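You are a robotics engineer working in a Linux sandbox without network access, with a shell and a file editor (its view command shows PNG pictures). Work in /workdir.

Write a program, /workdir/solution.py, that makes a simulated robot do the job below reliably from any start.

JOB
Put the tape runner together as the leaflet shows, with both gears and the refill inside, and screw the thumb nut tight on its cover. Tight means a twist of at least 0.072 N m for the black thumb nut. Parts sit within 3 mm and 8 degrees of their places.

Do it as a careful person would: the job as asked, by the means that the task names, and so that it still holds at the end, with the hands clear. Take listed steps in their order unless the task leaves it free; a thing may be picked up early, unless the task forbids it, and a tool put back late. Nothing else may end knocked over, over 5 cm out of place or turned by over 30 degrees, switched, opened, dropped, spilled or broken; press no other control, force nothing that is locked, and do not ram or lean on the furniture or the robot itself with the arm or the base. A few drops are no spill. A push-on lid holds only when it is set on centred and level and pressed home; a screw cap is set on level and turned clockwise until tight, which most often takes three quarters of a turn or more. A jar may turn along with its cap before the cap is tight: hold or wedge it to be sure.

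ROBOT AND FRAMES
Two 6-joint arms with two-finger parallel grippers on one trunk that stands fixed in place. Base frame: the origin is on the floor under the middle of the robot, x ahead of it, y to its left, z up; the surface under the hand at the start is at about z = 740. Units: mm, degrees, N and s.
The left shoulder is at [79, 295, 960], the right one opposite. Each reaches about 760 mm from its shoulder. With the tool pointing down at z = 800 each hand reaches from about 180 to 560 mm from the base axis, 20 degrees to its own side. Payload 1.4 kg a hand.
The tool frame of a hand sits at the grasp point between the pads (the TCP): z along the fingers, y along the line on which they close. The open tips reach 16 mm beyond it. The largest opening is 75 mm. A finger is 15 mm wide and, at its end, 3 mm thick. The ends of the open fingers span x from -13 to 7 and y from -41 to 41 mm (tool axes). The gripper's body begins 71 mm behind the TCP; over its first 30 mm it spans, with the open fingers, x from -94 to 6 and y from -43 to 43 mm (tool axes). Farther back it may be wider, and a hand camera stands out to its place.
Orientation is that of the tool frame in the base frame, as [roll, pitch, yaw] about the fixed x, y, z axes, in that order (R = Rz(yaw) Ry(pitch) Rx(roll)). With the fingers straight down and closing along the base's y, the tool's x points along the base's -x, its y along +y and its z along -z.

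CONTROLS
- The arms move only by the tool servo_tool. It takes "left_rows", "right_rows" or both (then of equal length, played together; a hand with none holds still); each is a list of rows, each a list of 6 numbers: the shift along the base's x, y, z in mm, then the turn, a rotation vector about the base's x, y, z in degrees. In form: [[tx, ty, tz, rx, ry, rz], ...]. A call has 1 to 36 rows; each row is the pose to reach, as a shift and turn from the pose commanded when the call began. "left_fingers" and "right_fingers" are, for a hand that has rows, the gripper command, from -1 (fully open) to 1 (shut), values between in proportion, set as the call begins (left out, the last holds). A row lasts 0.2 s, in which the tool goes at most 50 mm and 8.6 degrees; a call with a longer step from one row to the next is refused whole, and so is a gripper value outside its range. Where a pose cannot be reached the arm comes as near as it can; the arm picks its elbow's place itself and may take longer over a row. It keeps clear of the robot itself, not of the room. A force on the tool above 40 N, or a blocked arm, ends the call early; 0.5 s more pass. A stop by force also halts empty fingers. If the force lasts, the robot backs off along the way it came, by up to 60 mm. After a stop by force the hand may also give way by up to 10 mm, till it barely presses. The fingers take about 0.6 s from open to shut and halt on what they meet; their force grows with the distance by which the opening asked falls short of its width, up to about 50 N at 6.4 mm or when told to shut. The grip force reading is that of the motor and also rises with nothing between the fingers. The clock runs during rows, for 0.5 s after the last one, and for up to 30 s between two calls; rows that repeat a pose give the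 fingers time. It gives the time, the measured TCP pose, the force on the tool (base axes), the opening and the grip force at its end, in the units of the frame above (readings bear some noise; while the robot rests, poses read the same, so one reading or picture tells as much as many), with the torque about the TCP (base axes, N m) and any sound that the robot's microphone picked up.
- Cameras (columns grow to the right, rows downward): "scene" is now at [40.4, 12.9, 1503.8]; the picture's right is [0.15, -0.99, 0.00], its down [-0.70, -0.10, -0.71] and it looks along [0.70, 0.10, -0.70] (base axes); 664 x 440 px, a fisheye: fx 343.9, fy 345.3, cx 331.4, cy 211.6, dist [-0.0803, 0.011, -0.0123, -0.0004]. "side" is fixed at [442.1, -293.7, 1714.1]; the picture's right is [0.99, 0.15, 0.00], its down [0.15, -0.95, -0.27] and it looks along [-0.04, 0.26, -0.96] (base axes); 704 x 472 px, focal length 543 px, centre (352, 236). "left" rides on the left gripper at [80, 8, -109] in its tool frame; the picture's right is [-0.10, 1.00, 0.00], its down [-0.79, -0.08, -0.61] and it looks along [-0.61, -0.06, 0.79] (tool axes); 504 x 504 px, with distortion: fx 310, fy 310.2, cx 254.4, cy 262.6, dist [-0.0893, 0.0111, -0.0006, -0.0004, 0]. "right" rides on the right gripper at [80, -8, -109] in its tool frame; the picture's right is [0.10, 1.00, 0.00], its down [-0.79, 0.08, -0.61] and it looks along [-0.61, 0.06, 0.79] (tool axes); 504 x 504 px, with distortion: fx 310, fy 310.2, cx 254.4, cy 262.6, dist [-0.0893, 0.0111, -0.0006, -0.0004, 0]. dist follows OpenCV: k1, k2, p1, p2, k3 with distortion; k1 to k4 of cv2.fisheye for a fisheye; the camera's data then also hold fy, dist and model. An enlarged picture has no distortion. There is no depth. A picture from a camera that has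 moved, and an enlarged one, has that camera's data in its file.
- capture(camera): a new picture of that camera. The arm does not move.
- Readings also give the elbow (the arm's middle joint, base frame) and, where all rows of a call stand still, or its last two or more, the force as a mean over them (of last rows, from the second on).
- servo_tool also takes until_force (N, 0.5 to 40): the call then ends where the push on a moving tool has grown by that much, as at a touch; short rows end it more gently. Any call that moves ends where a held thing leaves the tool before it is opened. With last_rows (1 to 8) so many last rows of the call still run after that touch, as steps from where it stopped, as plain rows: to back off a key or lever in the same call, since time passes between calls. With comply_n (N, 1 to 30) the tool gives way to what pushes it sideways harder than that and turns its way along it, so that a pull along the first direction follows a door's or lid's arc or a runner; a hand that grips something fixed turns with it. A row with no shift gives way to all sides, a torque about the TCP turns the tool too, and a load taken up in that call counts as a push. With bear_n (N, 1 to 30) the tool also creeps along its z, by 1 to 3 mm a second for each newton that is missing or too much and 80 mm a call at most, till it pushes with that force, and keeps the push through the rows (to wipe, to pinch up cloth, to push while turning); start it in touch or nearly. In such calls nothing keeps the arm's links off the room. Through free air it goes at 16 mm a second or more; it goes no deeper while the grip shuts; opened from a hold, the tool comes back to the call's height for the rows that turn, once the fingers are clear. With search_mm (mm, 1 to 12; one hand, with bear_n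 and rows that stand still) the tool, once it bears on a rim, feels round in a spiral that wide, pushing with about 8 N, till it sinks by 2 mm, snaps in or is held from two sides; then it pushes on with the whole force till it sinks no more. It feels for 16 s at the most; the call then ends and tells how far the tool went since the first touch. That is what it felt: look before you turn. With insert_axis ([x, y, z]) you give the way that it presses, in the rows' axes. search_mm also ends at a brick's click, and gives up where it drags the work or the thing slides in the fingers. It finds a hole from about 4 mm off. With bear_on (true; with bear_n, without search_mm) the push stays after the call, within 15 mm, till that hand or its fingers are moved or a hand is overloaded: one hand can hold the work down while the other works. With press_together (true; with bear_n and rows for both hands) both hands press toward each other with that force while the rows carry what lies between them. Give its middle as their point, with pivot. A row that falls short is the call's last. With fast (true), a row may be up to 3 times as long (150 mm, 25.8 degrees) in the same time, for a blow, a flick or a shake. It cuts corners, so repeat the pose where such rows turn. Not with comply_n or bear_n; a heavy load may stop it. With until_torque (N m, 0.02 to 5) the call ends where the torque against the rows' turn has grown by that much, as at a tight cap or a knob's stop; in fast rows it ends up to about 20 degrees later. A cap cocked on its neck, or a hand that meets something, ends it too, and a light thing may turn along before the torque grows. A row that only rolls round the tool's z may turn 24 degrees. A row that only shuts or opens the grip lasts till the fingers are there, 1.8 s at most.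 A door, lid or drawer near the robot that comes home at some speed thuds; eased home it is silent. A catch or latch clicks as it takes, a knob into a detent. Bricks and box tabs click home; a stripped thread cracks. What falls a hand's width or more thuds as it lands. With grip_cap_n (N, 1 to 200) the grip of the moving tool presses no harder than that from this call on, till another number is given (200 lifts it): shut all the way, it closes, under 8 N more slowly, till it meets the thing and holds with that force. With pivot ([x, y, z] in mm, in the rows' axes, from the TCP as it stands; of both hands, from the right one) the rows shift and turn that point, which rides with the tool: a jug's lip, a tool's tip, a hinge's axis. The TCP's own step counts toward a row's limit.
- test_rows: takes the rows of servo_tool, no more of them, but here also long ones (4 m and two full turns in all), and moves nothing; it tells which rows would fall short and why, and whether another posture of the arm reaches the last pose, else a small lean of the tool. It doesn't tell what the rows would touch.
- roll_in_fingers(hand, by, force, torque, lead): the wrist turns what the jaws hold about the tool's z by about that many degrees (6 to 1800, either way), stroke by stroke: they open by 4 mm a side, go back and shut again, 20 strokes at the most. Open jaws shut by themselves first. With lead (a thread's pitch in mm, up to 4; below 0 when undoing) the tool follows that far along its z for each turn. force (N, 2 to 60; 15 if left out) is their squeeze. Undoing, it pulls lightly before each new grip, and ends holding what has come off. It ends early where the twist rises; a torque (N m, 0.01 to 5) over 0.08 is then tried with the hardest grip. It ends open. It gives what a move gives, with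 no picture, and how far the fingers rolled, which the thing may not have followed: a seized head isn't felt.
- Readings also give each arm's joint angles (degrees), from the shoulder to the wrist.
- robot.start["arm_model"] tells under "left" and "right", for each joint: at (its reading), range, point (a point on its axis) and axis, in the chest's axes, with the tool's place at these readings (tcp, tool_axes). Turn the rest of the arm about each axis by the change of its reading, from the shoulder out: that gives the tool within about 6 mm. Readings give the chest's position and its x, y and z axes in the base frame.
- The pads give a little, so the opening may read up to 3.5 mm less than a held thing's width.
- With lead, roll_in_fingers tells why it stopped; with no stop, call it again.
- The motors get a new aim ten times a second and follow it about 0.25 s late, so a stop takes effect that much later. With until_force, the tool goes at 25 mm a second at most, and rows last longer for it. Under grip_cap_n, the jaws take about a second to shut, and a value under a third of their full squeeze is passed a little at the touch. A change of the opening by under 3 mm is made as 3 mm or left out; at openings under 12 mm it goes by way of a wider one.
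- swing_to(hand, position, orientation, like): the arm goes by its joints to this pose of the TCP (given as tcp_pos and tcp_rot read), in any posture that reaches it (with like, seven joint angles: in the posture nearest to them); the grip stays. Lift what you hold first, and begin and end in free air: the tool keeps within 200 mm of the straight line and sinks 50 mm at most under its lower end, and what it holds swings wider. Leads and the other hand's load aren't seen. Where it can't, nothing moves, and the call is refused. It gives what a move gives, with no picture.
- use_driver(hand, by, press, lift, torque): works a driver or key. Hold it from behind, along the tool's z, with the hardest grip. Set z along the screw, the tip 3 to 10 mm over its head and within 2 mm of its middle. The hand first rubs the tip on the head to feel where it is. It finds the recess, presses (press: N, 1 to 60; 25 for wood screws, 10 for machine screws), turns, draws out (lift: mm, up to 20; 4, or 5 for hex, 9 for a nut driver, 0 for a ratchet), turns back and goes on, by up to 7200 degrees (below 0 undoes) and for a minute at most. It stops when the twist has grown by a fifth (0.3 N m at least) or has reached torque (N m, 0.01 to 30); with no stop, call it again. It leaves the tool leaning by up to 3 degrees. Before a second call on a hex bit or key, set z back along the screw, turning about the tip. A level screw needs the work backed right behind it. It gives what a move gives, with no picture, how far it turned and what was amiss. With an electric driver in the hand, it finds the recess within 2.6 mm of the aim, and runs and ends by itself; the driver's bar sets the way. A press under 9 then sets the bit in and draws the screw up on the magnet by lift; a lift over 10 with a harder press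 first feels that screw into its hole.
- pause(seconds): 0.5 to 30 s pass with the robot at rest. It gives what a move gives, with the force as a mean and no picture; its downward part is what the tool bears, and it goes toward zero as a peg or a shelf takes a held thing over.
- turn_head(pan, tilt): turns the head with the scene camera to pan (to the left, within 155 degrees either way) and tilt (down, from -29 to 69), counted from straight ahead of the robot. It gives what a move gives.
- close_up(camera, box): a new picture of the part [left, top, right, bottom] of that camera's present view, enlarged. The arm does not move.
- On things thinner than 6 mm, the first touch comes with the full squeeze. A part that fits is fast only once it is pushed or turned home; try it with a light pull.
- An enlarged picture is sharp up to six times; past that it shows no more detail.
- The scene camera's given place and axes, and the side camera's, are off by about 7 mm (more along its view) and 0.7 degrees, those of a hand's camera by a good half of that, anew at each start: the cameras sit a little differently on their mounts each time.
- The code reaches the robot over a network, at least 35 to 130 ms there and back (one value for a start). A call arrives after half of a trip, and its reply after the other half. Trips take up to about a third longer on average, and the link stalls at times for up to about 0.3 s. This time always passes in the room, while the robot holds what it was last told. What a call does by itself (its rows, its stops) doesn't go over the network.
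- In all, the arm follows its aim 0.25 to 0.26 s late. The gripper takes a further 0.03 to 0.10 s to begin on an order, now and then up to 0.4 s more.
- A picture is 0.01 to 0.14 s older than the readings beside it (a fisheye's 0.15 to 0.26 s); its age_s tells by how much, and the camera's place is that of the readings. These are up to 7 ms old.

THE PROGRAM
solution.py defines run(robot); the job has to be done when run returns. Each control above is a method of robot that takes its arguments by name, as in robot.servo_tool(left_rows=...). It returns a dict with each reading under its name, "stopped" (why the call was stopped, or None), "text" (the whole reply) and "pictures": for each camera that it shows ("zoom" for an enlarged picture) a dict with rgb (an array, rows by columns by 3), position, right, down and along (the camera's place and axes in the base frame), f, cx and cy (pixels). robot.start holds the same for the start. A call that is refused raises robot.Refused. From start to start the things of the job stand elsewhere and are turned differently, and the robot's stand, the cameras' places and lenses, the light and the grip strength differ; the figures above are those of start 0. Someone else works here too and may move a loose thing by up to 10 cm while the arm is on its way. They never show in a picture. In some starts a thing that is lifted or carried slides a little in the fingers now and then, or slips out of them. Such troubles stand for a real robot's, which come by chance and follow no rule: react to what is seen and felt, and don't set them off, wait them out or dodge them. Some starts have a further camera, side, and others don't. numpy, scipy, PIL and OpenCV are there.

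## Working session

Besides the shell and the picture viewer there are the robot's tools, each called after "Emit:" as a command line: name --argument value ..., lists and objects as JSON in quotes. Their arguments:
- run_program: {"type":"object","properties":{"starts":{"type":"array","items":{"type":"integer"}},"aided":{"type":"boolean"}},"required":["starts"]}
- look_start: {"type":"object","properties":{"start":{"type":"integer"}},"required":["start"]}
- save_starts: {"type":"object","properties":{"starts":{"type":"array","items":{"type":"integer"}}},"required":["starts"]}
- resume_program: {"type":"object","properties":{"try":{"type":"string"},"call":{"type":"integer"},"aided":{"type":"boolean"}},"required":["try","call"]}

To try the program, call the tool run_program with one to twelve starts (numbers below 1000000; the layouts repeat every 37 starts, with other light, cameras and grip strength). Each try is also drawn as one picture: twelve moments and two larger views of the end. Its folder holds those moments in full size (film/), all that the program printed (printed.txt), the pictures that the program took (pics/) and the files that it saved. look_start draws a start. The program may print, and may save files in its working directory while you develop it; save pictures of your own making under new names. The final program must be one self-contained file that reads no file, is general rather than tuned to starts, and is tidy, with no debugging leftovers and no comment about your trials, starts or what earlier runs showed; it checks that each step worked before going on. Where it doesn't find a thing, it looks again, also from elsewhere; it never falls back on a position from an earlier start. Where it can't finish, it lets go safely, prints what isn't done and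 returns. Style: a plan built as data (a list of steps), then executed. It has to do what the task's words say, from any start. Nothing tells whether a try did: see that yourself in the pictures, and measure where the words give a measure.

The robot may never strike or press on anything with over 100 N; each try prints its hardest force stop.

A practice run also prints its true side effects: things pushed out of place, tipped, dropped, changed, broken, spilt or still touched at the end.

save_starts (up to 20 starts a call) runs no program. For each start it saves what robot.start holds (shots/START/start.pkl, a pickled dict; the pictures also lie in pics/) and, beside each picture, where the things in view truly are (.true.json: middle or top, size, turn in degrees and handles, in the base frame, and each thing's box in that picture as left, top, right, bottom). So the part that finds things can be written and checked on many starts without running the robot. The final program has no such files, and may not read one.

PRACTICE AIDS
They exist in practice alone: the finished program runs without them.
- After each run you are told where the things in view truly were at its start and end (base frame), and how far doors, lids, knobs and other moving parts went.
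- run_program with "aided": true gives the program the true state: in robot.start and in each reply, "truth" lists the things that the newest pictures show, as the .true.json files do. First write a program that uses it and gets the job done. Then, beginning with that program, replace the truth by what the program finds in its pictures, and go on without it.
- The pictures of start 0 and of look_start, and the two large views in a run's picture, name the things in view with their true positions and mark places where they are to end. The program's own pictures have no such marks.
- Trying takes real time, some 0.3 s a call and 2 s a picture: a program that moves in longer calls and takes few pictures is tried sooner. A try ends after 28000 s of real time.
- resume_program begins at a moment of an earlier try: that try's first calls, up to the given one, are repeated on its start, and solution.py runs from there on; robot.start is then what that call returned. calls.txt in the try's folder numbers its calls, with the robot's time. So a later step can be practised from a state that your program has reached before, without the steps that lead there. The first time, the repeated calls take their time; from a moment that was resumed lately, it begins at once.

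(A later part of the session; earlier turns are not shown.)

```bash
cd /workdir; cat src/p6*.py src/p7*.py
```

```text
# ---------------------------------------------------------------------------- the bench

CARRY = 36        # height over the board at which parts are carried, clear of the stud
MAP_CELLS = np.stack(np.meshgrid(np.arange(150, 820), np.arange(-520, 540), BOARD_TOP + 6, indexing="ij"), -1)[:, :, 0]
HEAD_ANGLES = ((0, 58), (20, 48), (-20, 48), (0, 67))


class Bench:
    """Where the shell and the parts are, and how they are found."""

    def __init__(self, link, arms):
        self.link, self.arms = link, arms
        self.board = self.shell = None  # the shell as it first lay in its cradle, and as it was last seen
        self.places = dict.fromkeys((RED_GEAR, BLUE_GEAR, REFILL, COVER, NUT))
        self.fitted = []

    def use(self, arm):
        for other in self.arms:
            if other is not arm:
                other.park()
        return arm

    def seat_of(self, part):
        return self.shell @ pose(at=part.seat)

    def things(self, but=None):
        """The shell and all parts whose places are known."""
        things = [(part, self.seat_of(part)) for part in [SHELL] + self.fitted] + list(self.places.items())
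        return [(part, place) for part, place in things if part is not but and place is not None]

    def beyond_board(self, points):
        """How far points lie outside the board, along and across it."""
        return np.abs(apply(invert(self.board), points)[..., :2] - BOARD_MIDDLE) - BOARD_HALF

    def crowding(self, frame, width, ignoring):
        """Cost of how near the hand comes to things at this pose; infinite if it meets one."""
        points = apply(frame, hand_points(width))
        if (points[:, 2] < BOARD_TOP + 1 - BOARD_THICKNESS * (self.beyond_board(points).max(1) > 2)).any():
            return np.inf
        low = points[points[:, 2] < BOARD_TOP + CARRY]
        for part, place in self.things(ignoring):
            near = low[np.linalg.norm(low - place[:3, 3], axis=1) < 110]
            if len(near) and part.distance(apply(invert(place), near)).min() < 2 * (part in self.places):
                return np.inf
        local = apply(invert(self.board), points)
        return max(0, (local[:, 1] - .45 * (local[:, 2] + BOARD_THICKNESS)).max() - LEAFLET_FOOT + 15) / 6

    def where_to_seek(self, part):
        """The cells of the map in which a part may lie."""
        x, y = MAP_CELLS[..., 0], MAP_CELLS[..., 1]
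        if part is SHELL:
            return (x > 185) & (x < 680) & (abs(y) < 330)
        local = apply(invert(self.board), MAP_CELLS)
        cells = (x > 185) & (self.beyond_board(MAP_CELLS).max(-1) < 170) & (local[..., 1] < LEAFLET_FOOT + 20)
        if part is NUT and COVER not in self.fitted:
            cells &= SHELL.distance(local * [1, 1, 0] + [0, 0, 1]) > 3
        return cells

    def identify(self, part, top_view, in_view, close_up):
        """Of the patches in a top view that could be the part, the one whose close-up fits it best."""
        fits = []
        for cell in blobs(top_view, part, in_view & self.where_to_seek(part), 3):
            guess = pose(at=(*MAP_CELLS[cell][:2], BOARD_TOP))
            reach = part.span() - part.radius + 20
            picture = close_up(apply(guess, [[-reach, 0, 0], [reach, 0, 0], [0, -reach, 0], [0, reach, 0]]))
            tilt = .3 if part is SHELL else 8
            fits.append(search(part, picture, [guess], .8 * part.radius, trust((50, 50, .3), (tilt, tilt, 50)),
                               (0,) if part.round else range(0, 360, 8)))
            if fits[-1][1] > .72:
                break
        place, quality = best_of(fits)
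        return place if quality > .25 else None

    def survey(self, head):
        """Take the arms out of the head camera's view and find the shell and the loose parts with it."""
        for arm in self.arms:
            arm.park()
        self.link.call("turn_head", pan=head[0], tilt=head[1])
        lens = self.link.call("capture", camera="scene")["pictures"]["scene"]

        def close_up(points):
            data = self.link.close_up("scene", box_round(lens, camera_pose(lens), points))
            return Picture(data, camera_pose(data))

        halves = [close_up(half[::60, ::48].reshape(-1, 3)).map(half) for half in np.array_split(MAP_CELLS, 2, axis=1)]
        top_view, in_view = (np.hstack(pair) for pair in zip(*halves))
        if self.board is None:
            place = self.identify(SHELL, top_view, in_view, close_up)
            if place is None:
                return
            self.board = self.shell = levelled(place, BOARD_TOP)
        for part in self.places:
            self.places[part] = self.identify(part, top_view, in_view, close_up)

    def scan(self, part):
        """Seek a part with the hand cameras, from above each stretch of the board."""
        for along, across in itertools.product((0, -170, 170), (-60, 60)):
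            target = apply(self.board, (*(BOARD_MIDDLE + [along, across]), 0))
            arm = self.use(max(self.arms, key=lambda arm: arm.side * target[1]))
            if arm.go_to_see(target, clearance=130):
                self.places[part] = self.identify(part, *arm.picture(target[None], 400).map(MAP_CELLS), arm.picture)
                if self.places[part] is not None:
                    return

    def seek(self, part):
        """Find a part whose place is not known, looking from ever other places."""
        for head in HEAD_ANGLES:
            if self.shell is None or part is not SHELL and self.places[part] is None:
                self.survey(head)
        if self.shell is not None and part is not SHELL and self.places[part] is None:
            self.scan(part)
        if self.shell is None or part is not SHELL and self.places[part] is None:
            raise Trouble(f"the {part.name} is not in sight")

    def resting_poses(self, part, place):
        """Ways in which a part seen about here may lie: flat, on the shell, or tipped over the board's edge."""
        level = levelled(place, BOARD_TOP)
        points = apply(level, part.points())
        beyond = self.beyond_board(points)
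        guesses = [level] if beyond.max(1).min() < 12 else []
        if beyond.max(1).min() > -12:
            guesses.append(raised(level, -BOARD_THICKNESS))
        if SHELL.distance(apply(invert(self.shell), points)).min() < 5:
            guesses += [raised(level, height) for height in (7, 14, 20)]
        outward = np.sign(apply(invert(self.board), level[:3, 3])[:2] - BOARD_MIDDLE)
        middle = pose(at=part.middle())
        for axis in (0, 1):
            if beyond[:, axis].min() < 12 and beyond[:, axis].max() > -12:
                hinge = np.cross([0, 0, 1], self.board[:3, axis] * outward[axis])
                guesses += [moved(level @ middle, (0, 0, -2), hinge * tilt) @ invert(middle)
                            for tilt in ((22, 42) if part.round else (10, 20))]
        return guesses

    def note(self, part, place):
        self.places[part] = place if tilt_of(place) > 2.5 else levelled(place)
        return self.places[part]

    def inspect(self, arm, part):
        """Measure a loose part with a hand camera, from a second side if need be."""
        rough = self.places[part]
        for spin in (0, 45, -45):
            if self.use(arm).go_to_see(apply(rough, part.middle()), spin=spin):
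                picture = arm.picture(apply(rough, part.points()), 18)
                place, quality = search(part, picture, [rough] + self.resting_poses(part, rough), 20,
                                        trust((30, 30, 5), (6, 6, 20)), (0,) if part.round else (-10, -5, 0, 5, 10))
                if quality > .5:
                    return self.note(part, place)
                if quality < .2:
                    break
        self.places[part] = None
        raise Trouble(f"the {part.name} is not where it was seen")

    def sight_shell(self, arm, doubt=3, also=()):
        """Measure where the shell has got to in its cradle, past the parts on it, or by its cover."""
        mark = COVER if COVER in self.fitted else SHELL
        prior = levelled(self.shell, BOARD_TOP) @ pose(at=mark.seat)
        picture = arm.picture(apply(prior, mark.points()), 6)
        covering = [(part, self.seat_of(part)) for part in self.fitted + list(also) if mark is SHELL or part is NUT]
        if arm.load:
            covering.append((arm.load[0], arm.tool() @ arm.load[1]))
        for part, place in covering:
            picture.hide([apply(place, points) for points in part.shell_points()], 2)
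        place, quality = fit_near(mark, picture, prior, trust((doubt, doubt, .5), (.3, .3, doubt / 2)))
        if quality > .45:
            self.shell = place @ invert(pose(at=mark.seat))

    def sight_nut(self, arm):
        """How high over the cover the nut stands on the stud; infinite if it is not seen there."""
        self.sight_shell(arm, 2, [NUT])
        seat = self.seat_of(NUT)
        picture = arm.picture(apply(seat, NUT.points()), 12)
        guesses = [raised(seat, height - THREAD) for height in (0, 2.5, 5, 7.5, 10, 13)]
        place, quality = best_of(refine(NUT, picture, guess, guess, trust((.3, .3, 3), (.5, .5, 5))) for guess in guesses)
        return place[2, 3] - seat[2, 3] + THREAD if quality > .3 else np.inf

    def sight_load(self, arm):
        """Measure how the held part sits in the fingers, which keep it square to their line."""
        part, hold = arm.load
        expected, line = arm.tool() @ hold, arm.tool()[:3, 1]
        axes = np.column_stack([np.cross(line, expected[:3, 2]), line, expected[:3, 2]])
        picture = arm.picture(apply(expected, part.points()), 8)
        fit = fit_near(part, picture, expected, trust((2, .8, 1.2), (.5, 2.5, 5), axes))
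        if fit[1] < .65:
            pinch = pose(at=apply(arm.tool(), [1, 0, 12]))
            guesses = [moved(pinch, turn=line * swing) @ invert(pinch) @ expected for swing in (0, 10, -10, 22, -22)]
            slid = search(part, picture, guesses, 8, trust((5, 1.5, 4), (.8, 8, 20), axes),
                          (0,) if part.round else range(-35, 36, 5))
            fit = slid if slid[1] > fit[1] + .2 else fit
        if fit[1] < .3:
            raise Trouble(f"the {part.name} cannot be made out in the fingers")
        arm.load = part, invert(arm.tool()) @ fit[0]

    def is_seated(self, arm, part, spin):
        """Look whether the part is in its seat; if it is not, note where it lies."""
        self.use(arm).open()
        if not arm.go_to_see(apply(self.seat_of(part), part.middle()), spin=spin, lean=20 * (part is NUT),
                             clearance=CARRY + 6):
            raise Trouble(f"the {arm.name} arm gets no view of the shell")
        released, self.places[part] = self.places.get(part), None
        if part is NUT:
            return self.sight_nut(arm) < THREAD + 4
        self.sight_shell(arm, also=[part])
        seat = self.seat_of(part)
        picture = arm.picture(apply(seat, part.points()), 12)
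        picture.hide([apply(self.shell, [(*point[:2], z) for point in arc(0, 3, 8)
                                         for z in (part.seat[2] + part.height, SHELL.height)])], .5)
        guesses = [seat, raised(seat, 4)] + [released] * (released is not None)
        home, astray = fit_near(part, picture, seat, trust((2, 2, 1), (1, 1, 3))), \
            search(part, picture, guesses, 5, trust((2, 2, 3), 4))
        place, quality = home if home[1] > astray[1] - .05 else astray
        if quality < .35:
            return False
        self.note(part, place)
        gap = difference(place, seat)
        return np.hypot(*gap[:2]) < 4.5 and abs(gap[2]) < 2 and tilt_of(invert(seat) @ place) < 3 \
            and (part.round or abs(gap[5]) < 7)


# ----------------------------------------------------------------------------- planning

DEAD_END = 40  # cost of a spot from which no one hold takes the part to the shell


@dataclass
class Hold:
    """A way to hold a part: the tool's pose in the part's frame."""
    tool: np.ndarray
    lean: float
    skew: float
    opening: float


def holds(part):
    """All the holds that are considered.  Leaning the hand about the fingers' line adds reach."""
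    if part.round:
        yaws = [(yaw, 0) for yaw in range(0, 360, 15)]
    else:
        yaws = [(end + skew, skew) for end in (0, 180) for skew in part.grip_skews]
    for (yaw, skew), lean in itertools.product(yaws, (-14, 0, 10, 20, 30, 40, 50)):
        rotation = rot_z(yaw) @ rot_y(-lean) @ DOWN
        tip = np.array([1 + max(lean, 0) / 12, 0, 16])
        lowest = min(rotation[2] @ ([x, 0, 16] - tip) for x in (-4.5, 7))
        yield Hold(pose(rotation, [0, 0, part.grip_floor - lowest] - rotation @ tip), lean, skew,
                   min(OPEN, part.grip_width + 14 + abs(skew) / 3))


class Planner:
    """Chooses arm and hold, and a place on the board to change the hold where one will not do."""

    def __init__(self, bench):
        self.bench = bench

    def reach_cost(self, arm, part, frame, opening):
        cost = arm.strain(frame)
        if np.isfinite(cost):
            high = raised(frame, max(0, BOARD_TOP + CARRY + 26 - frame[2, 3]))
            cost += arm.strain(high) / 2 + self.bench.crowding(frame, opening, part)
        return cost

    def pick_cost(self, arm, part, place, hold):
        cost = self.reach_cost(arm, part, place @ hold.tool, hold.opening)
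        return cost + (hold.lean / 30) ** 2 + (hold.skew / 16) ** 2

    def seating(self, arm, part, tool):
        """For a part held like this: the cost of seating it, its pose on the shell, and the room to turn it."""
        seats, costs = [pose(rot_z(-yaw), part.seat) for yaw in range(0, 360 if part.round else 1, 10)], []
        for seat in seats:
            frame = self.bench.shell @ seat @ tool
            turned = abs((bearing(-frame[:, 0]) - arm.azimuth(frame[:3, 3]) + 180) % 360 - 180)
            costs.append(self.reach_cost(arm, part, frame, part.grip_width + 8) + turned / 200)
        cost, first, span = min((max((2 * costs)[first:first + span // 10 + 1]) + (part.spans[0] - span) / 40, first, span)
                                for first in range(len(seats)) for span in part.spans)
        return cost + (tilt_of(tool @ pose(DOWN)) / 17) ** 2, seats[first], span

    def seating_holds(self, part):
        """The holds, with their arm and cost, in which the part can go onto the shell."""
        options, known = [], {}
        for arm, hold in itertools.product(self.bench.arms, holds(part)):
            if abs(hold.skew) <= 10 and hold.lean <= 40:
                key = (arm, hold.lean) if part.round else id(hold)
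                if not part.round or key not in known:
                    known[key] = self.seating(arm, part, hold.tool)[0] + abs(hold.skew) / 8
                if np.isfinite(known[key]):
                    options.append((known[key], arm, hold))
        return options

    def spots(self, part, seating_holds):
        """Free places on the board, with the cost of taking the part from there to the shell."""
        bench, found = self.bench, []
        things = bench.things(part)
        cheapest = sorted(seating_holds, key=lambda option: option[0])[:48]
        for x, y, yaw in itertools.product(range(-200, 201, 50), range(-90, 91, 45),
                                           (0,) if part.round else range(0, 360, 30)):
            place = bench.board @ pose(rot_z(yaw), (*(BOARD_MIDDLE + [x, y]), 0))
            points = apply(place, part.points() * [1, 1, 0] + [0, 0, 1])
            if bench.beyond_board(points).max() < -8 and all(
                    other.distance(apply(invert(at), points) * [1, 1, 0] + [0, 0, 1]).min() > 24 for other, at in things):
                cost = DEAD_END
                for seating_cost, arm, hold in cheapest:
                    if seating_cost < cost:
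                        cost = min(cost, seating_cost + self.pick_cost(arm, part, place, hold))
                found.append((cost, place))
        return sorted(found, key=lambda spot: spot[0])

    def staging(self, arm, part, tool, opening, spots):
        """Cost and pose of the best spot at which a part held like this can be laid down."""
        best = np.inf, None
        for cost, spot in spots:
            for yaw in range(0, 360, 30) if part.round else (0,):
                if cost < best[0]:
                    place = spot @ pose(rot_z(yaw))
                    total = cost + self.reach_cost(arm, part, place @ tool, opening)
                    best = min(best, (total, place), key=lambda option: option[0])
        return best

    def plans(self, part):
        """Ways to take the part, the best first: (arm, hold, whether it goes straight onto the shell)."""
        place, seating_holds = self.bench.places[part], self.seating_holds(part)
        plans = [(cost + self.pick_cost(arm, part, place, hold), arm, hold, True) for cost, arm, hold in seating_holds]
        if min((plan[0] for plan in plans), default=np.inf) > 5:
            spots = self.spots(part, seating_holds)
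            picks = [(self.pick_cost(arm, part, place, hold), arm, hold)
                     for arm, hold in itertools.product(self.bench.arms, holds(part))]
            for cost, arm, hold in sorted(picks, key=lambda pick: pick[0])[:12]:
                plans.append((3 + cost + self.staging(arm, part, hold.tool, hold.opening, spots)[0], arm, hold, False))
        return [plan[1:] for plan in sorted(plans, key=lambda plan: plan[0]) if np.isfinite(plan[0])]
```

```bash
cd /workdir; cat src/p8*.py src/p9*.py; cat dev/dbg.py; cat dev/s.py dev/d.sh dev/show.py; cat solution.py
```

```text
# ----------------------------------------------------------------------------- screwing

TIGHT = .15  # N m beyond the wrist's own friction: twice what the nut needs, and less than the grip passes on


class Screwing:
    """Turns a hand about the stud, in strokes that begin at one pose."""

    def __init__(self, bench, arm, aim, span):
        self.bench, self.arm, self.aim = bench, arm, aim
        self.span, self.turned = span - 10, 0

    def turn(self, angle):
        """Turn clockwise, drawing the hand half way back to where it should be."""
        arm, stud = self.arm, pose(at=self.bench.shell[:3, 3])
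        frames = [stud @ pose(rot_z(-part)) @ invert(stud) @ self.aim
                  for part in np.linspace(0, angle, int(abs(angle) / 7.2) + 2)]
        path = [arm.reach(frame) for frame in frames]
        stopped = arm.servo(path[1:], (arm.joints() + path[0]) / 2)["stopped"]
        self.aim, self.turned = frames[-1], self.turned + angle
        if stopped or np.linalg.norm(difference(self.aim, arm.tool())[:3]) > 10:
            raise Trouble(f"the hand was hindered in turning the nut: {stopped or 'it left its path'}")

    def twist(self, readings=1):
        """The torque against a clockwise turn, as a mean."""
        values = [self.arm.reading("moment")[2]]
        while len(values) < readings:
            self.arm.link.call("pause", seconds=.5)
            values.append(self.arm.reading("moment")[2])
        return np.mean(values)

    def stroke(self):
        """Go through one stroke, yielding the twist after each step of it."""
        steps = int(np.ceil(self.span / 30))
        for _ in range(steps):
            if self.turned + self.span / steps > self.span + 1:
                break
            self.turn(self.span / steps)
            yield self.twist()

    def rewind(self):
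        """Let go of the nut and turn back, a little above it."""
        self.aim = raised(self.aim, 4)
        self.arm.servo([self.arm.reach(self.aim)] * 2, fingers=NUT.grip_width + 18)
        self.turn(-self.turned)

    def runs_tight(self, grip, friction):
        """Grip the nut at this pose and turn it through a stroke; true once the twist has risen to stay."""
        self.aim = grip
        if np.linalg.norm(self.arm.settle(grip, 1.2, 1.5, 8)[:3]) > 4.5 or not 16 < self.arm.shut(NUT.grip_force) < 25:
            raise Trouble("the fingers missed the thumb nut")
        for twist in self.stroke():
            if self.arm.reading("width") < 16:
                raise Trouble("the fingers slid off the thumb nut")
            if twist - friction > .7 * TIGHT:
                self.turn(7)
                if self.twist(4) - friction > TIGHT:
                    return True
        return False


# ------------------------------------------------------------------------------ the job

class Job:
    def __init__(self, robot):
        self.link = Link(robot)
        self.arms = [Arm(self.link, name) for name in ("left", "right")]
        self.bench = Bench(self.link, self.arms)
        self.planner = Planner(self.bench)
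        self.offered = {}  # for each part that has been lowered onto the shell, the arm that did it
        self.spins = itertools.cycle((0, 40, -40))

    def prepare(self, shell):
        self.bench.board = self.bench.shell = None
        self.bench.seek(shell)
        for arm in self.arms:
            calibrate(self.bench.use(arm), self.bench.shell)

    def locate(self, part):
        bench = self.bench
        bench.seek(part)
        plans = self.planner.plans(part)
        nearest = max(self.arms, key=lambda arm: arm.side * bench.places[part][1, 3])
        bench.inspect(plans[0][0] if plans else nearest, part)

    def pick(self, part):
        """Take the part up; returns the arm and whether the hold suits the shell."""
        bench, place = self.bench, self.bench.places[part]
        for arm, hold, direct in self.planner.plans(part)[:10]:
            above = place @ pose(at=(0, 0, part.height - part.grip_floor + 20)) @ hold.tool
            high = raised(above, max(0, BOARD_TOP + CARRY + 16 - above[2, 3]))
            if arm.solve(above) is not None and arm.solve(high) is not None \
                    and bench.use(arm).can_take(high, above, place @ hold.tool):
                break
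        else:
            raise Trouble(f"no hand can take the {part.name} where it lies")
        arm.travel(high)
        arm.open(hold.opening)
        arm.slide(above)
        picture = arm.picture(apply(place, part.points()), 8)
        place, quality = search(part, picture, [place], 8, trust((5, 5, 1.5), (1.5, 1.5, 5)))
        if quality < .4:
            bench.places[part] = None
            raise Trouble(f"the {part.name} has been moved")
        place = bench.note(part, place)
        goal = place @ hold.tool
        arm.slide(moved(goal, place[:3, 2] * (part.height - part.grip_floor + 4)))
        arm.settle(moved(goal, place[:3, 2] * (part.height - part.grip_floor + 4)), 1.2, 3, 3)
        arm.slide(raised(goal, 1), 5)
        if np.linalg.norm(arm.settle(goal, 1, 1)[:3]) > 3.5:
            raise Trouble(f"the fingers did not get round the {part.name}")
        if not -5 < arm.shut(part.grip_force) - part.grip_width < 3 + abs(hold.skew) / 3:
            raise Trouble(f"the fingers missed the {part.name}")
        in_hand = invert(arm.tool()) @ place
        in_hand[1, 3] = 0
        arm.load = part, in_hand
        arm.rise(CARRY)
        bench.sight_load(arm)
        return arm, direct and np.isfinite(self.planner.seating(arm, part, invert(arm.load[1]))[0])

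    def let_go(self, arm):
        part = arm.load[0]
        self.bench.places[part] = arm.tool() @ arm.load[1]
        arm.open(arm.reading("width") + 10)
        arm.slide(raised(arm.tool(), part.height + 6))
        arm.rise(CARRY)

    def lay_down(self, arm):
        """Lay the held part on the board, flat if that can be done, else as it hangs."""
        part, now = arm.load[0], arm.tool() @ arm.load[1]
        spots = self.planner.spots(part, self.planner.seating_holds(part))
        lowest = np.vstack([apply(now, part.points()), apply(arm.tool(), hand_points(part.grip_width + 10))])[:, 2].min()
        for foot in (now, levelled(now, lowest - 2)):
            tool = invert(foot) @ arm.tool()
            place = self.planner.staging(arm, part, tool, part.grip_width + 10, spots)[1]
            if place is not None:
                arm.travel(raised(place @ tool, CARRY + 3))
                arm.slide(raised(place @ tool, 3))
                arm.settle(place @ tool, 3, 1, 4)
                return self.let_go(arm)
        raise Trouble(f"there is no room to lay the {part.name} down")

    def fetch(self, part):
        """Get the part into a hand, in a hold in which it can go onto the shell."""
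        for _ in range(4):
            for arm in self.arms:
                if arm.load:
                    self.lay_down(arm)
            self.locate(part)
            arm, direct = self.pick(part)
            if direct:
                return arm
        raise Trouble(f"no hold on the {part.name} suits the shell")

    def line_up(self, arm):
        """Bring the held part just over its seat; returns the tool's goal and the room to turn there."""
        bench, part = self.bench, arm.load[0]
        cost, seat, span = self.planner.seating(arm, part, invert(arm.load[1]))
        if np.isinf(cost):
            raise Trouble(f"the hold on the {part.name} does not suit the shell")
        over = raised(bench.shell @ seat @ invert(arm.load[1]), CARRY + 3 - part.seat[2])
        aside = min((moved(over, over[:3, 1] * [side, side, 0]) for side in (75, -75)),
                    key=lambda frame: arm.strain(frame) + bench.crowding(frame, OPEN, part))
        arm.travel(aside if np.isfinite(arm.strain(aside)) else over)
        bench.sight_shell(arm)
        arm.travel(over)
        arm.slide(raised(bench.shell @ seat @ invert(arm.load[1]), part.guide + 7))
        bench.sight_load(arm)
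        bench.sight_shell(arm, 1)
        return bench.shell @ seat @ invert(arm.load[1]), span

    def lower(self, arm, goal, guide):
        """Lower the held part to the goal, feeling round wherever it catches; true if it got there."""
        arm.settle(raised(goal, guide + 4), .6, 2.5, 8, sink=5)
        lead, felt, offset = 0, 0, np.zeros(6)
        for _ in range(70):
            gap, before = difference(goal, arm.tool()), arm.tool()[2, 3]
            step = np.zeros(6)
            if lead < 9:
                step = .5 * gap * (1 if -gap[2] > guide - 2 else .3)
                step[2] = -min(3, 11 - lead)
            elif -gap[2] < 1.5 or -gap[2] < 3 and felt >= 4:
                break
            elif felt == 30:
                return False
            else:
                felt += 1
                swing = min(1, .5 + felt / 16) * np.r_[4 * np.array(cos_sin(felt * 160)), 0, 0, 0, 2 * np.sin(felt * 2)]
                step, offset = swing - offset + gap * [.25, .25, 0, .25, .25, .25], swing
            arm.nudge(step, 1 if step[2] else 3)
            lead = max(0, lead + arm.tool()[2, 3] - before - step[2])
        arm.nudge(np.r_[0, 0, .6 * lead, 0, 0, 0] - offset)
        return -gap[2] < 3

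    def thread_takes(self, arm, goal, span):
        """Give the held nut a first turn and see whether it is on the thread; in doubt a light pull tells."""
        screwing = Screwing(self.bench, arm, levelled(goal @ arm.load[1], (arm.tool() @ arm.load[1])[2, 3] - 1)
                            @ invert(arm.load[1]), min(span, 130))
        list(screwing.stroke())
        if self.bench.sight_nut(arm) < THREAD + .8:
            return True
        low = arm.tool()
        arm.settle(raised(low, 4), 3, 1.2)
        if self.bench.sight_nut(arm) > THREAD + 3:
            return False
        arm.settle(low)
        return True

    def insert(self, part):
        bench = self.bench
        arm = self.offered.get(part)
        if not arm or any(arm.load for arm in self.arms) or not bench.is_seated(arm, part, next(self.spins)):
            arm = self.offered[part] = self.fetch(part)
            for _ in range(3):
                goal, span = self.line_up(arm)
                is_down = self.lower(arm, goal, part.guide)
                if self.thread_takes(arm, goal, span) if part is NUT else is_down:
                    break
                arm.rise(CARRY)
            else:
                raise Trouble(f"the {part.name} would not go on")
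            self.let_go(arm)
            if not bench.is_seated(arm, part, 0):
                raise Trouble(f"the {part.name} is not in its place")
        bench.fitted.append(part)
        del bench.places[part]

    def tighten(self, nut):
        bench = self.bench
        if nut not in bench.fitted:
            self.insert(nut)
        options = self.planner.seating_holds(nut)
        if not options:
            raise Trouble(f"no hand can turn the {nut.name}")
        _, arm, hold = min(options, key=lambda option: option[0])
        _, seat, span = self.planner.seating(arm, nut, hold.tool)
        screwing = Screwing(bench, arm, raised(bench.shell @ seat @ hold.tool, 14), span)
        bench.use(arm).travel(screwing.aim)
        friction = np.median(list(screwing.stroke()))
        is_tight = False
        for _ in range(4500 // span):
            screwing.rewind()
            height = bench.sight_nut(arm)
            if height > THREAD + 4:
                bench.fitted.remove(nut)
                bench.places[nut] = None
                raise Trouble(f"the {nut.name} is not on the stud")
            if is_tight and height < 1.8:
                return
            grip = raised(bench.shell @ seat @ hold.tool, max(height - 2, -.5) - THREAD)
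            is_tight = screwing.runs_tight(grip, friction)
        raise Trouble(f"the {nut.name} does not get tight on the cover")

    def clear(self, _):
        for arm in self.arms:
            if arm.load:
                self.lay_down(arm)
            arm.park()

    def recover(self):
        """After trouble: give up a part that has left the fingers or may be on the thread; get the hands up."""
        for arm in self.arms:
            if arm.load:
                part, gap = arm.load[0], difference(arm.tool() @ arm.load[1], self.bench.seat_of(NUT))
                if arm.has_lost() or part is NUT and np.hypot(*gap[:2]) < 6 and gap[2] < 5:
                    self.bench.places[part] = arm.load = None
            if not arm.parked:
                if not arm.load:
                    arm.open(arm.reading("width") + 10)
                arm.rise(CARRY + 4)
                if not arm.load:
                    arm.open()


PLAN = [
    ("find the shell and calibrate the arms", Job.prepare, SHELL),
    ("put the red gear on the tall stud", Job.insert, RED_GEAR),
    ("put the blue gear on the short post", Job.insert, BLUE_GEAR),
    ("put the refill over both hubs", Job.insert, REFILL),
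    ("put the cover on", Job.insert, COVER),
    ("start the thumb nut on the stud", Job.insert, NUT),
    ("screw the thumb nut tight", Job.tighten, NUT),
]
STAND_DOWN = ("let go and take the hands clear", Job.clear, None)
ATTEMPTS = 6


def carry_out(job, title, action, part):
    """Try a step until its own checks pass; false if they never do."""
    for _ in range(ATTEMPTS):
        try:
            action(job, part)
            return True
        except Trouble as trouble:
            print(f"Trying to {title}: {trouble}.")
        try:
            job.recover()
        except Trouble as trouble:
            print(f"Getting the hands up: {trouble}.")
    return False


def run(robot):
    job = Job(robot)
    undone = list(itertools.dropwhile(lambda step: carry_out(job, *step), PLAN))
    if not carry_out(job, *STAND_DOWN):
        undone.append(STAND_DOWN)
    if undone:
        print("Not done: " + "; ".join(title for title, _, _ in undone) + ".")
    else:
        print("The tape runner is together and its thumb nut is tight.")
"""Development wrapper: logs fits, moves and truth, and saves the job's state for resuming."""
import sys, time, pickle, traceback, functools, inspect, os
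sys.path.insert(0,'/workdir')
import numpy as np, cv2
import main as M
np.set_printoptions(precision=1,suppress=True,linewidth=200)
LOG=open('dbg.txt','w');FITS=[];S=dict(n=0,truth={},depth=0,t0=time.time(),job=None)
NAMES={'shell':'grey runner shell','red gear':'large red gear','blue gear':'small blue gear','refill':'tape refill','cover':'teal runner cover','thumb nut':'black thumb nut'}
def log(*a): print(f"[{S['n']}]",*a,file=LOG,flush=True)
def ps(P): return 'None' if P is None else f"{P[:3,3]} yaw {M.bearing(P[:,0]):.1f} tilt {M.tilt_of(P):.1f}"
class Rob:
    def __init__(s,r): s.r=r;s.start=r.start;s.Refused=r.Refused
    def __getattr__(s,name):
        f=getattr(s.r,name)
        def g(**kw):
            S['n']+=1;r=f(**kw)
            if r.get('pictures'):
                S['truth']={t['name']:t for t in r.get('truth',[])}
            if r.get('stopped'): log('  STOP',r['stopped'])
            for k in r:
                if 'sound' in k or 'heard' in k: log('  SOUND',k,r[k])
            if name=='test_rows' and 'fall short' in r['text']: log('  TEST',r['text'][:170])
            return r
        return g
_P=M.Picture.__init__
def pinit(s,data,camera):
    _P(s,data,camera);s.data=data;s.n=S['n'];s.truth=S['truth']
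M.Picture.__init__=pinit
PICS={}
def wrapfit(name):
    f=getattr(M,name)
    def g(part,pic,*a,**k):
        S['depth']+=1
        try: r=f(part,pic,*a,**k)
        finally: S['depth']-=1
        if not S['depth']:
            who=inspect.stack()[1].function;t=pic.truth.get(NAMES[part.name])
            log(f'  {who} {part.name} q={r[1]:.2f}',ps(r[0]),f"| true mid-est {np.array(t['centre'])-M.apply(r[0],part.middle())} yaw {t['yaw']} tilt {t['tilt']}" if t else '')
            if pic.n not in PICS: PICS[pic.n]=dict(png=cv2.imencode('.png',pic.data['rgb'])[1],data={k:v for k,v in pic.data.items() if k!='rgb'},camera=pic.camera,truth=pic.truth)
            FITS.append(dict(fn=name,who=who,part=part.name,n=pic.n,hidden=np.packbits(pic.hidden),a=a,k=k,r=r))
        return r
    setattr(M,name,g)
wrapfit('search');wrapfit('fit_near')
_ref=M.refine

def wrap(cls,name,before=None,after=None):
    f=getattr(cls,name)
    @functools.wraps(f)
    def g(*a,**k):
        if before: before(*a,**k)
        r=f(*a,**k)
        if after: after(r,*a,**k)
        return r
    setattr(cls,name,g)
def nm(a): return [getattr(x,'name','') for x in a if hasattr(x,'name')]
for n in [n for n in vars(M.Job) if not n.startswith('_') and n!='use']:
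    wrap(M.Job,n,before=lambda s,*a,n=n,**k:log(n,nm(a),f"t={time.time()-S['t0']:.0f}"))
wrap(M,'solve_errors',after=lambda r,arm,sh,si,tips:log(f'  cal {arm.name} n={len(si)} tips={len(tips)} misfit {r:.2f} zero',arm.zero,'mount',arm.mount[:3,3],'base',arm.base[:3,3]))
wrap(M.Arm,'settle',after=lambda r,*a,**k:log('  settle',r))
wrap(M.Arm,'shut',after=lambda r,*a,**k:log('  shut',r))
wrap(M.Planner,'plans',after=lambda r,s,p:log('  plans',len(r),[(a.name,round(M.bearing(-h.tool[:,0])),h.lean,h.skew,d) for a,h,d in r[:2]]))
wrap(M.Bench,'sight_load',after=lambda r,s,arm:log('  in hand',arm.load[1][:3,3],'up',np.degrees(arm.load[1][:2,2]),'x',np.degrees(arm.load[1][1,0]).round(1)))
TRACE={'on':False}
wrap(M.Arm,'nudge',after=lambda r,arm,step,*a,**k:TRACE['on'] and log('    nudge',step,'->',(M.difference(arm.tool(),TRACE['goal'])),arm.reading('ft_force')))
def lo(s,arm,goal,*a): TRACE.update(on=True,goal=goal)
wrap(M.Job,'lower',before=lo,after=lambda r,*a:(TRACE.update(on=False),log('  lower ->',r)))
PARTS={p.name:p for p in (M.SHELL,M.RED_GEAR,M.BLUE_GEAR,M.REFILL,M.COVER,M.NUT)}
def snapshot(job,title):
    b=job.bench
    st=dict(shell=b.shell,board=b.board,offered={p.name:a.name for p,a in job.offered.items()},places={p.name:v for p,v in b.places.items()},fitted=[p.name for p in b.fitted],
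        arms=[dict(zero=a.zero,mount=a.mount,base=a.base,drawn_mount=a.drawn_mount,slack=a.slack,parked=a.parked,lens=a.lens,load=a.load and (a.load[0].name,a.load[1])) for a in job.arms])
    pickle.dump(st,open(f"state_{S['n']}.pkl",'wb'));log('STATE',title)
def restore(robot,path):
    st=pickle.load(open(path,'rb'));R=Rob(robot);S['n']=int(path.split('_')[-1][:-4])
    R.start=dict(robot.start,pictures={n:a['lens'] for n,a in zip(('left','right'),st['arms'])})
    job=M.Job(R);b=job.bench;b.shell=st['shell'];b.board=st.get('board',st['shell']);job.offered={PARTS[k]:job.arms[v=='right'] for k,v in st.get('offered',{}).items()};b.places={PARTS[k]:v for k,v in st['places'].items()};b.fitted=[PARTS[k] for k in st['fitted']]
    for a,d in zip(job.arms,st['arms']):
        a.__dict__.update(d);a.load=d['load'] and (PARTS[d['load'][0]],d['load'][1])
    return job
M.PLAN[:]=[(t,(lambda job,part,f=f,t=t:(getattr(job,f.__name__)(part),snapshot(job,t))[0]),p) for t,f,p in M.PLAN]
def guarded(fn):
    try: fn()
    except Exception:
        log(traceback.format_exc()[-700:]);print(traceback.format_exc()[-200:])
    finally:
        log('END',f"t={time.time()-S['t0']:.0f}");pickle.dump(dict(fits=FITS,pics=PICS),open('fits.pkl','wb'))
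def run(robot): guarded(lambda:M.run(Rob(robot)))
_T=M.Trouble.__init__
def tinit(s,*a): _T(s,*a);log('TROUBLE',*a)
M.Trouble.__init__=tinit
def resume(robot,path,first,last=99,attempts=None):
    def go():
        job=restore(robot,path)
        if attempts: M.ATTEMPTS=attempts
        for step in M.PLAN[first:last]:
            if not M.carry_out(job,*step): break
        M.carry_out(job,*M.STAND_DOWN)
    guarded(go)
def _hold(s,force):
    T=s.tool();log('HOLD',f"{s.name[0]}{M.bearing(-T[:,0]):.0f}/{M.tilt_of(T@M.pose(M.DOWN)):.0f}")
wrap(M.Arm,'shut',before=lambda s,force,*a,**k:_hold(s,force))

wrap(M.Bench,'is_seated',after=lambda r,s,arm,part,*a:log('  SEATED',part.name,r))
for n in ('survey','scan'): wrap(M.Bench,n,after=lambda r,s,*a,n=n:log(n.upper(),nm(a) or a,[p.name for p,v in s.places.items() if v is None]))
_sn=M.Bench.sight_nut
def sight_nut(s,arm):
    keep=[];f=M.refine
    def g(part,pic,*a,**k):
        r=f(part,pic,*a,**k)
        if part is M.NUT: keep.append((r[1],pic,r,a))
        return r
    M.refine=g
    try: h=_sn(s,arm)
    finally: M.refine=f
    q,pic,r,a=max(keep,key=lambda k:k[0]);t=pic.truth.get('black thumb nut');c=pic.truth.get('teal runner cover')
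    PICS[pic.n]=dict(png=cv2.imencode('.png',pic.data['rgb'])[1],data={k:v for k,v in pic.data.items() if k!='rgb'},camera=pic.camera,truth=pic.truth)
    FITS.append(dict(fn='refine',who='sight_nut',part='thumb nut',n=pic.n,hidden=np.packbits(pic.hidden),a=a,k={},r=r))
    log(f'  NUT h={h:.1f} q={q:.2f}',t and (t['centre'],t['yaw'],t['tilt']),c and (c['centre'],c['yaw'],c['tilt']))
    return h
M.Bench.sight_nut=sight_nut
wrap(M.Screwing,'twist',after=lambda r,s,*a:log(f'    twist {r:.3f} {a or ""} at {s.turned:.0f}',M.difference(s.arm.tool(),s.aim)[:3],s.arm.reading('width')))
wrap(M.Screwing,'runs_tight',after=lambda r,s,g,fr:r and log(f'  TIGHT friction {fr:.3f}'))
wrap(M.Screwing,'__init__',after=lambda r,s,b,arm,aim,span:log('  SCREW',arm.name,span,f'lean {M.tilt_of(aim@M.pose(M.DOWN)):.0f}'))
wrap(M.Job,'thread_takes',after=lambda r,*a:log('  TAKES',r))
"""s.py pattern: one-line-per-event digest of runs"""
import sys,glob,re
for r in sorted(glob.glob('/workdir/runs/'+sys.argv[1]+'*')):
    out=[];lo=None
    for l in open(r+'/dbg.txt'):
        m=re.match(r'\[(\d+)\]\s*(.*)',l)
        if not m:
            if 'Error' in l: out.append('!!'+l.strip())
            continue
        n,t=int(m[1]),m[2]
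        if t.startswith('STATE'): out.append(f'OK@{n}\n     ')
        elif t.startswith('TROUBLE'): out.append(f'[{n}]!{t[8:]}!')
        elif t.startswith('STOP'): out.append(f'[{n}]STOP({t[5:90]})')
        elif t.startswith('SOUND'): out.append(f'[{n}]{t[6:70]}')
        elif t.startswith('lower ->'): out.append(f'lower{n-lo}{t[9]}')
        elif t.startswith('lower'): lo=n
        elif t.startswith('lay_down'): out.append('laydown')
        elif t.startswith('pick ['): out.append('pick-'+re.search(r"'(\w+)",t)[1])
        elif t.startswith('HOLD'): out.append(t[5:])
        elif t.startswith('shut'): out.append('w'+t[5:])
        elif t.startswith('END'): out.append(f'END {n} {t[4:]}')
    print(r.split('/')[-1],' '.join(out))
#!/bin/sh
# d.sh run [from-pattern]: compact log
r=$(ls -d /workdir/runs/$1* | tail -1)
sed -n "/${2:-STATE find}/,\$p" $r/dbg.txt | grep -v "nudge" | sed 's/| true mid-est/| T/; s/  */ /g' | cut -c1-${3:-150}
"""show.py run [filter...]: overlay sheet of logged fits"""
import sys,pickle,glob;sys.path.insert(0,'/workdir')
import numpy as np,cv2,main as M
PARTS={p.name:p for p in (M.SHELL,M.RED_GEAR,M.BLUE_GEAR,M.REFILL,M.COVER,M.NUT)}
def load(run): return pickle.load(open(f'/workdir/runs/{run}/fits.pkl','rb'))
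def picture(D,f):
    p=D['pics'][f['n']];rgb=cv2.imdecode(p['png'],1);pic=M.Picture(dict(p['data'],rgb=rgb),p['camera']);pic.rgb=rgb;pic.truth=p['truth']
    pic.hidden=np.unpackbits(f['hidden'])[:pic.hidden.size].reshape(pic.hidden.shape);return pic
def draw(part,pic,place,text='',size=400):
    im=pic.rgb.copy();cs,_=cv2.findContours(pic.hidden,cv2.RETR_LIST,cv2.CHAIN_APPROX_SIMPLE);cv2.drawContours(im,cs,-1,(0,160,255),1)
    o=M.Outline(part,pic,place)
    if len(o.pixels):
        d,w=o.match(3)
        for p,dd,ww in zip(o.pixels,d,w): cv2.circle(im,tuple(np.round(p*8).astype(int)),11,(0,255,0) if abs(dd)<1.5 and ww>.3 else (255,0,255),-1,cv2.LINE_AA,3)
    im=cv2.resize(im,(size,size),interpolation=cv2.INTER_AREA);cv2.putText(im,text,(3,14),0,.5,(0,0,0),3);cv2.putText(im,text,(3,14),0,.5,(255,255,255),1);return im
def sheet(ims,path='/workdir/v/f.png',n=4):
    h=ims[0].shape[0];n=min(n,len(ims));S=np.zeros((h*((len(ims)+n-1)//n),h*n,3),np.uint8)
    for k,i in enumerate(ims): S[h*(k//n):h*(k//n+1),h*(k%n):h*(k%n+1)]=i
    cv2.imwrite(path,S[...,::-1])
if __name__=='__main__':
    ims=[]
    for a in sys.argv[1:]:
        if '_start' in a: D=load(a);continue
        for f in D['fits']:
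            if a==str(f['n']) or (not a.isdigit() and all(x in f['who']+' '+f['part'] for x in a.split(','))):
                ims.append(draw(PARTS[f['part']],picture(D,f),f['r'][0],f"{f['n']} {f['who']} {f['r'][1]:.2f}"))
    sheet(ims[:16])
import sys; sys.path.insert(0,'/workdir/dev')
from dbg import *
def run(robot): resume(robot,'/workdir/runs/019_start39/state_318.pkl',5,attempts=3)
```

```bash
cd /workdir; ls runs | tail -8; grep -E "NUT|TROUBLE|TIGHT|SCREW|TAKES" runs/027*/dbg.txt | cut -c1-170; cat dev/replay2.py; python3 dev/show.py 027_start39 sight_nut
```

```text
020_start49
021_start49
022_start49
023_start49
024_start49
025_start49
026_start49
027_start39
[356]   SCREW left 130 lean 0
[362]   NUT h=3.9 q=0.42 ([430.0, 2.0, 779.0], -84.0, 0) ([430.0, -26.0, 760.0], -91.0, 0)
[362]   TAKES True
[370]   NUT h=4.6 q=0.77 ([430.0, 2.0, 779.0], -84.0, 0) ([430.0, -26.0, 760.0], -91.0, 0)
[370]   SCREW left 180 lean 0
[381]   NUT h=5.0 q=0.50 ([430.0, 2.0, 779.0], -84.0, 0) ([430.0, -26.0, 760.0], -91.0, 0)
[397]   NUT h=4.4 q=0.42 ([431.0, 0.0, 778.0], 105.0, 0) ([430.0, -28.0, 760.0], -91.0, 0)
[410]   NUT h=4.3 q=0.41 ([432.0, 0.0, 778.0], -62.0, 0) ([431.0, -28.0, 760.0], -91.0, 0)
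[423]   NUT h=3.9 q=0.41 ([431.0, 1.0, 778.0], 128.0, 0) ([430.0, -27.0, 760.0], -91.0, 0)
[436]   NUT h=3.7 q=0.33 ([432.0, 0.0, 777.0], -42.0, 0) ([431.0, -27.0, 760.0], -91.0, 0)
[449]   NUT h=3.2 q=0.33 ([432.0, 0.0, 777.0], 148.0, 0) ([431.0, -28.0, 761.0], -92.0, 0)
[462]   NUT h=2.5 q=0.34 ([432.0, 0.0, 777.0], -21.0, 0) ([431.0, -28.0, 760.0], -92.0, 0)
[475]   NUT h=2.1 q=0.32 ([431.0, 0.0, 777.0], 170.0, 1) ([431.0, -28.0, 761.0], -92.0, 1)
[487]   NUT h=2.3 q=0.31 ([432.0, 0.0, 776.0], -1.0, 0) ([431.0, -28.0, 760.0], -92.0, 0)
[498] TROUBLE the hand was hindered in turning the nut: it left its path
[501]   SCREW left 180 lean 0
[512]   NUT h=1.0 q=0.37 ([432.0, 0.0, 775.0], -172.0, 0) ([431.0, -27.0, 760.0], -91.0, 0)
[534]   NUT h=1.5 q=0.30 ([431.0, 1.0, 775.0], 41.0, 0) ([430.0, -27.0, 760.0], -91.0, 0)
[546]   NUT h=1.5 q=0.31 ([431.0, 1.0, 775.0], -129.0, 0) ([430.0, -26.0, 760.0], -91.0, 0)
[558]   NUT h=0.4 q=0.35 ([431.0, 2.0, 774.0], 61.0, 0) ([430.0, -26.0, 760.0], -91.0, 0)
[566]   TIGHT friction 0.070
[570]   NUT h=0.6 q=0.34 ([431.0, 3.0, 774.0], 12.0, 0) ([430.0, -24.0, 760.0], -91.0, 0)
import sys,time;sys.path.insert(0,'/workdir/dev')
from show import *
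np.set_printoptions(precision=1,suppress=True)
ims=[]
for run in ['019_start39','019_start41','019_start45','019_start49']:
    D=load(run)
    for f in D['fits']:
        part=PARTS[f['part']]
        if f['fn']=='refine' and f['r'][1]<.8 or f['who']=='is_seated' and part is M.COVER:
            pic=picture(D,f);t=time.time()
            if f['who']=='is_seated': r=M.fit_near(part,pic,f['a'][0][0],M.trust((2,2,1),(1,1,3)));r2=M.search(part,pic,*f['a'])
            else: r=M.fit_near(part,pic,f['a'][1],f['a'][2]);r2=None
            print(run[-2:],f['n'],f['who'],f['part'],f"{f['r'][1]:.2f}->{r[1]:.2f}",M.difference(r[0],f['r'][0]),f'{time.time()-t:.1f}s',r2 and (round(r2[1],2),M.difference(r2[0],r[0])))
```

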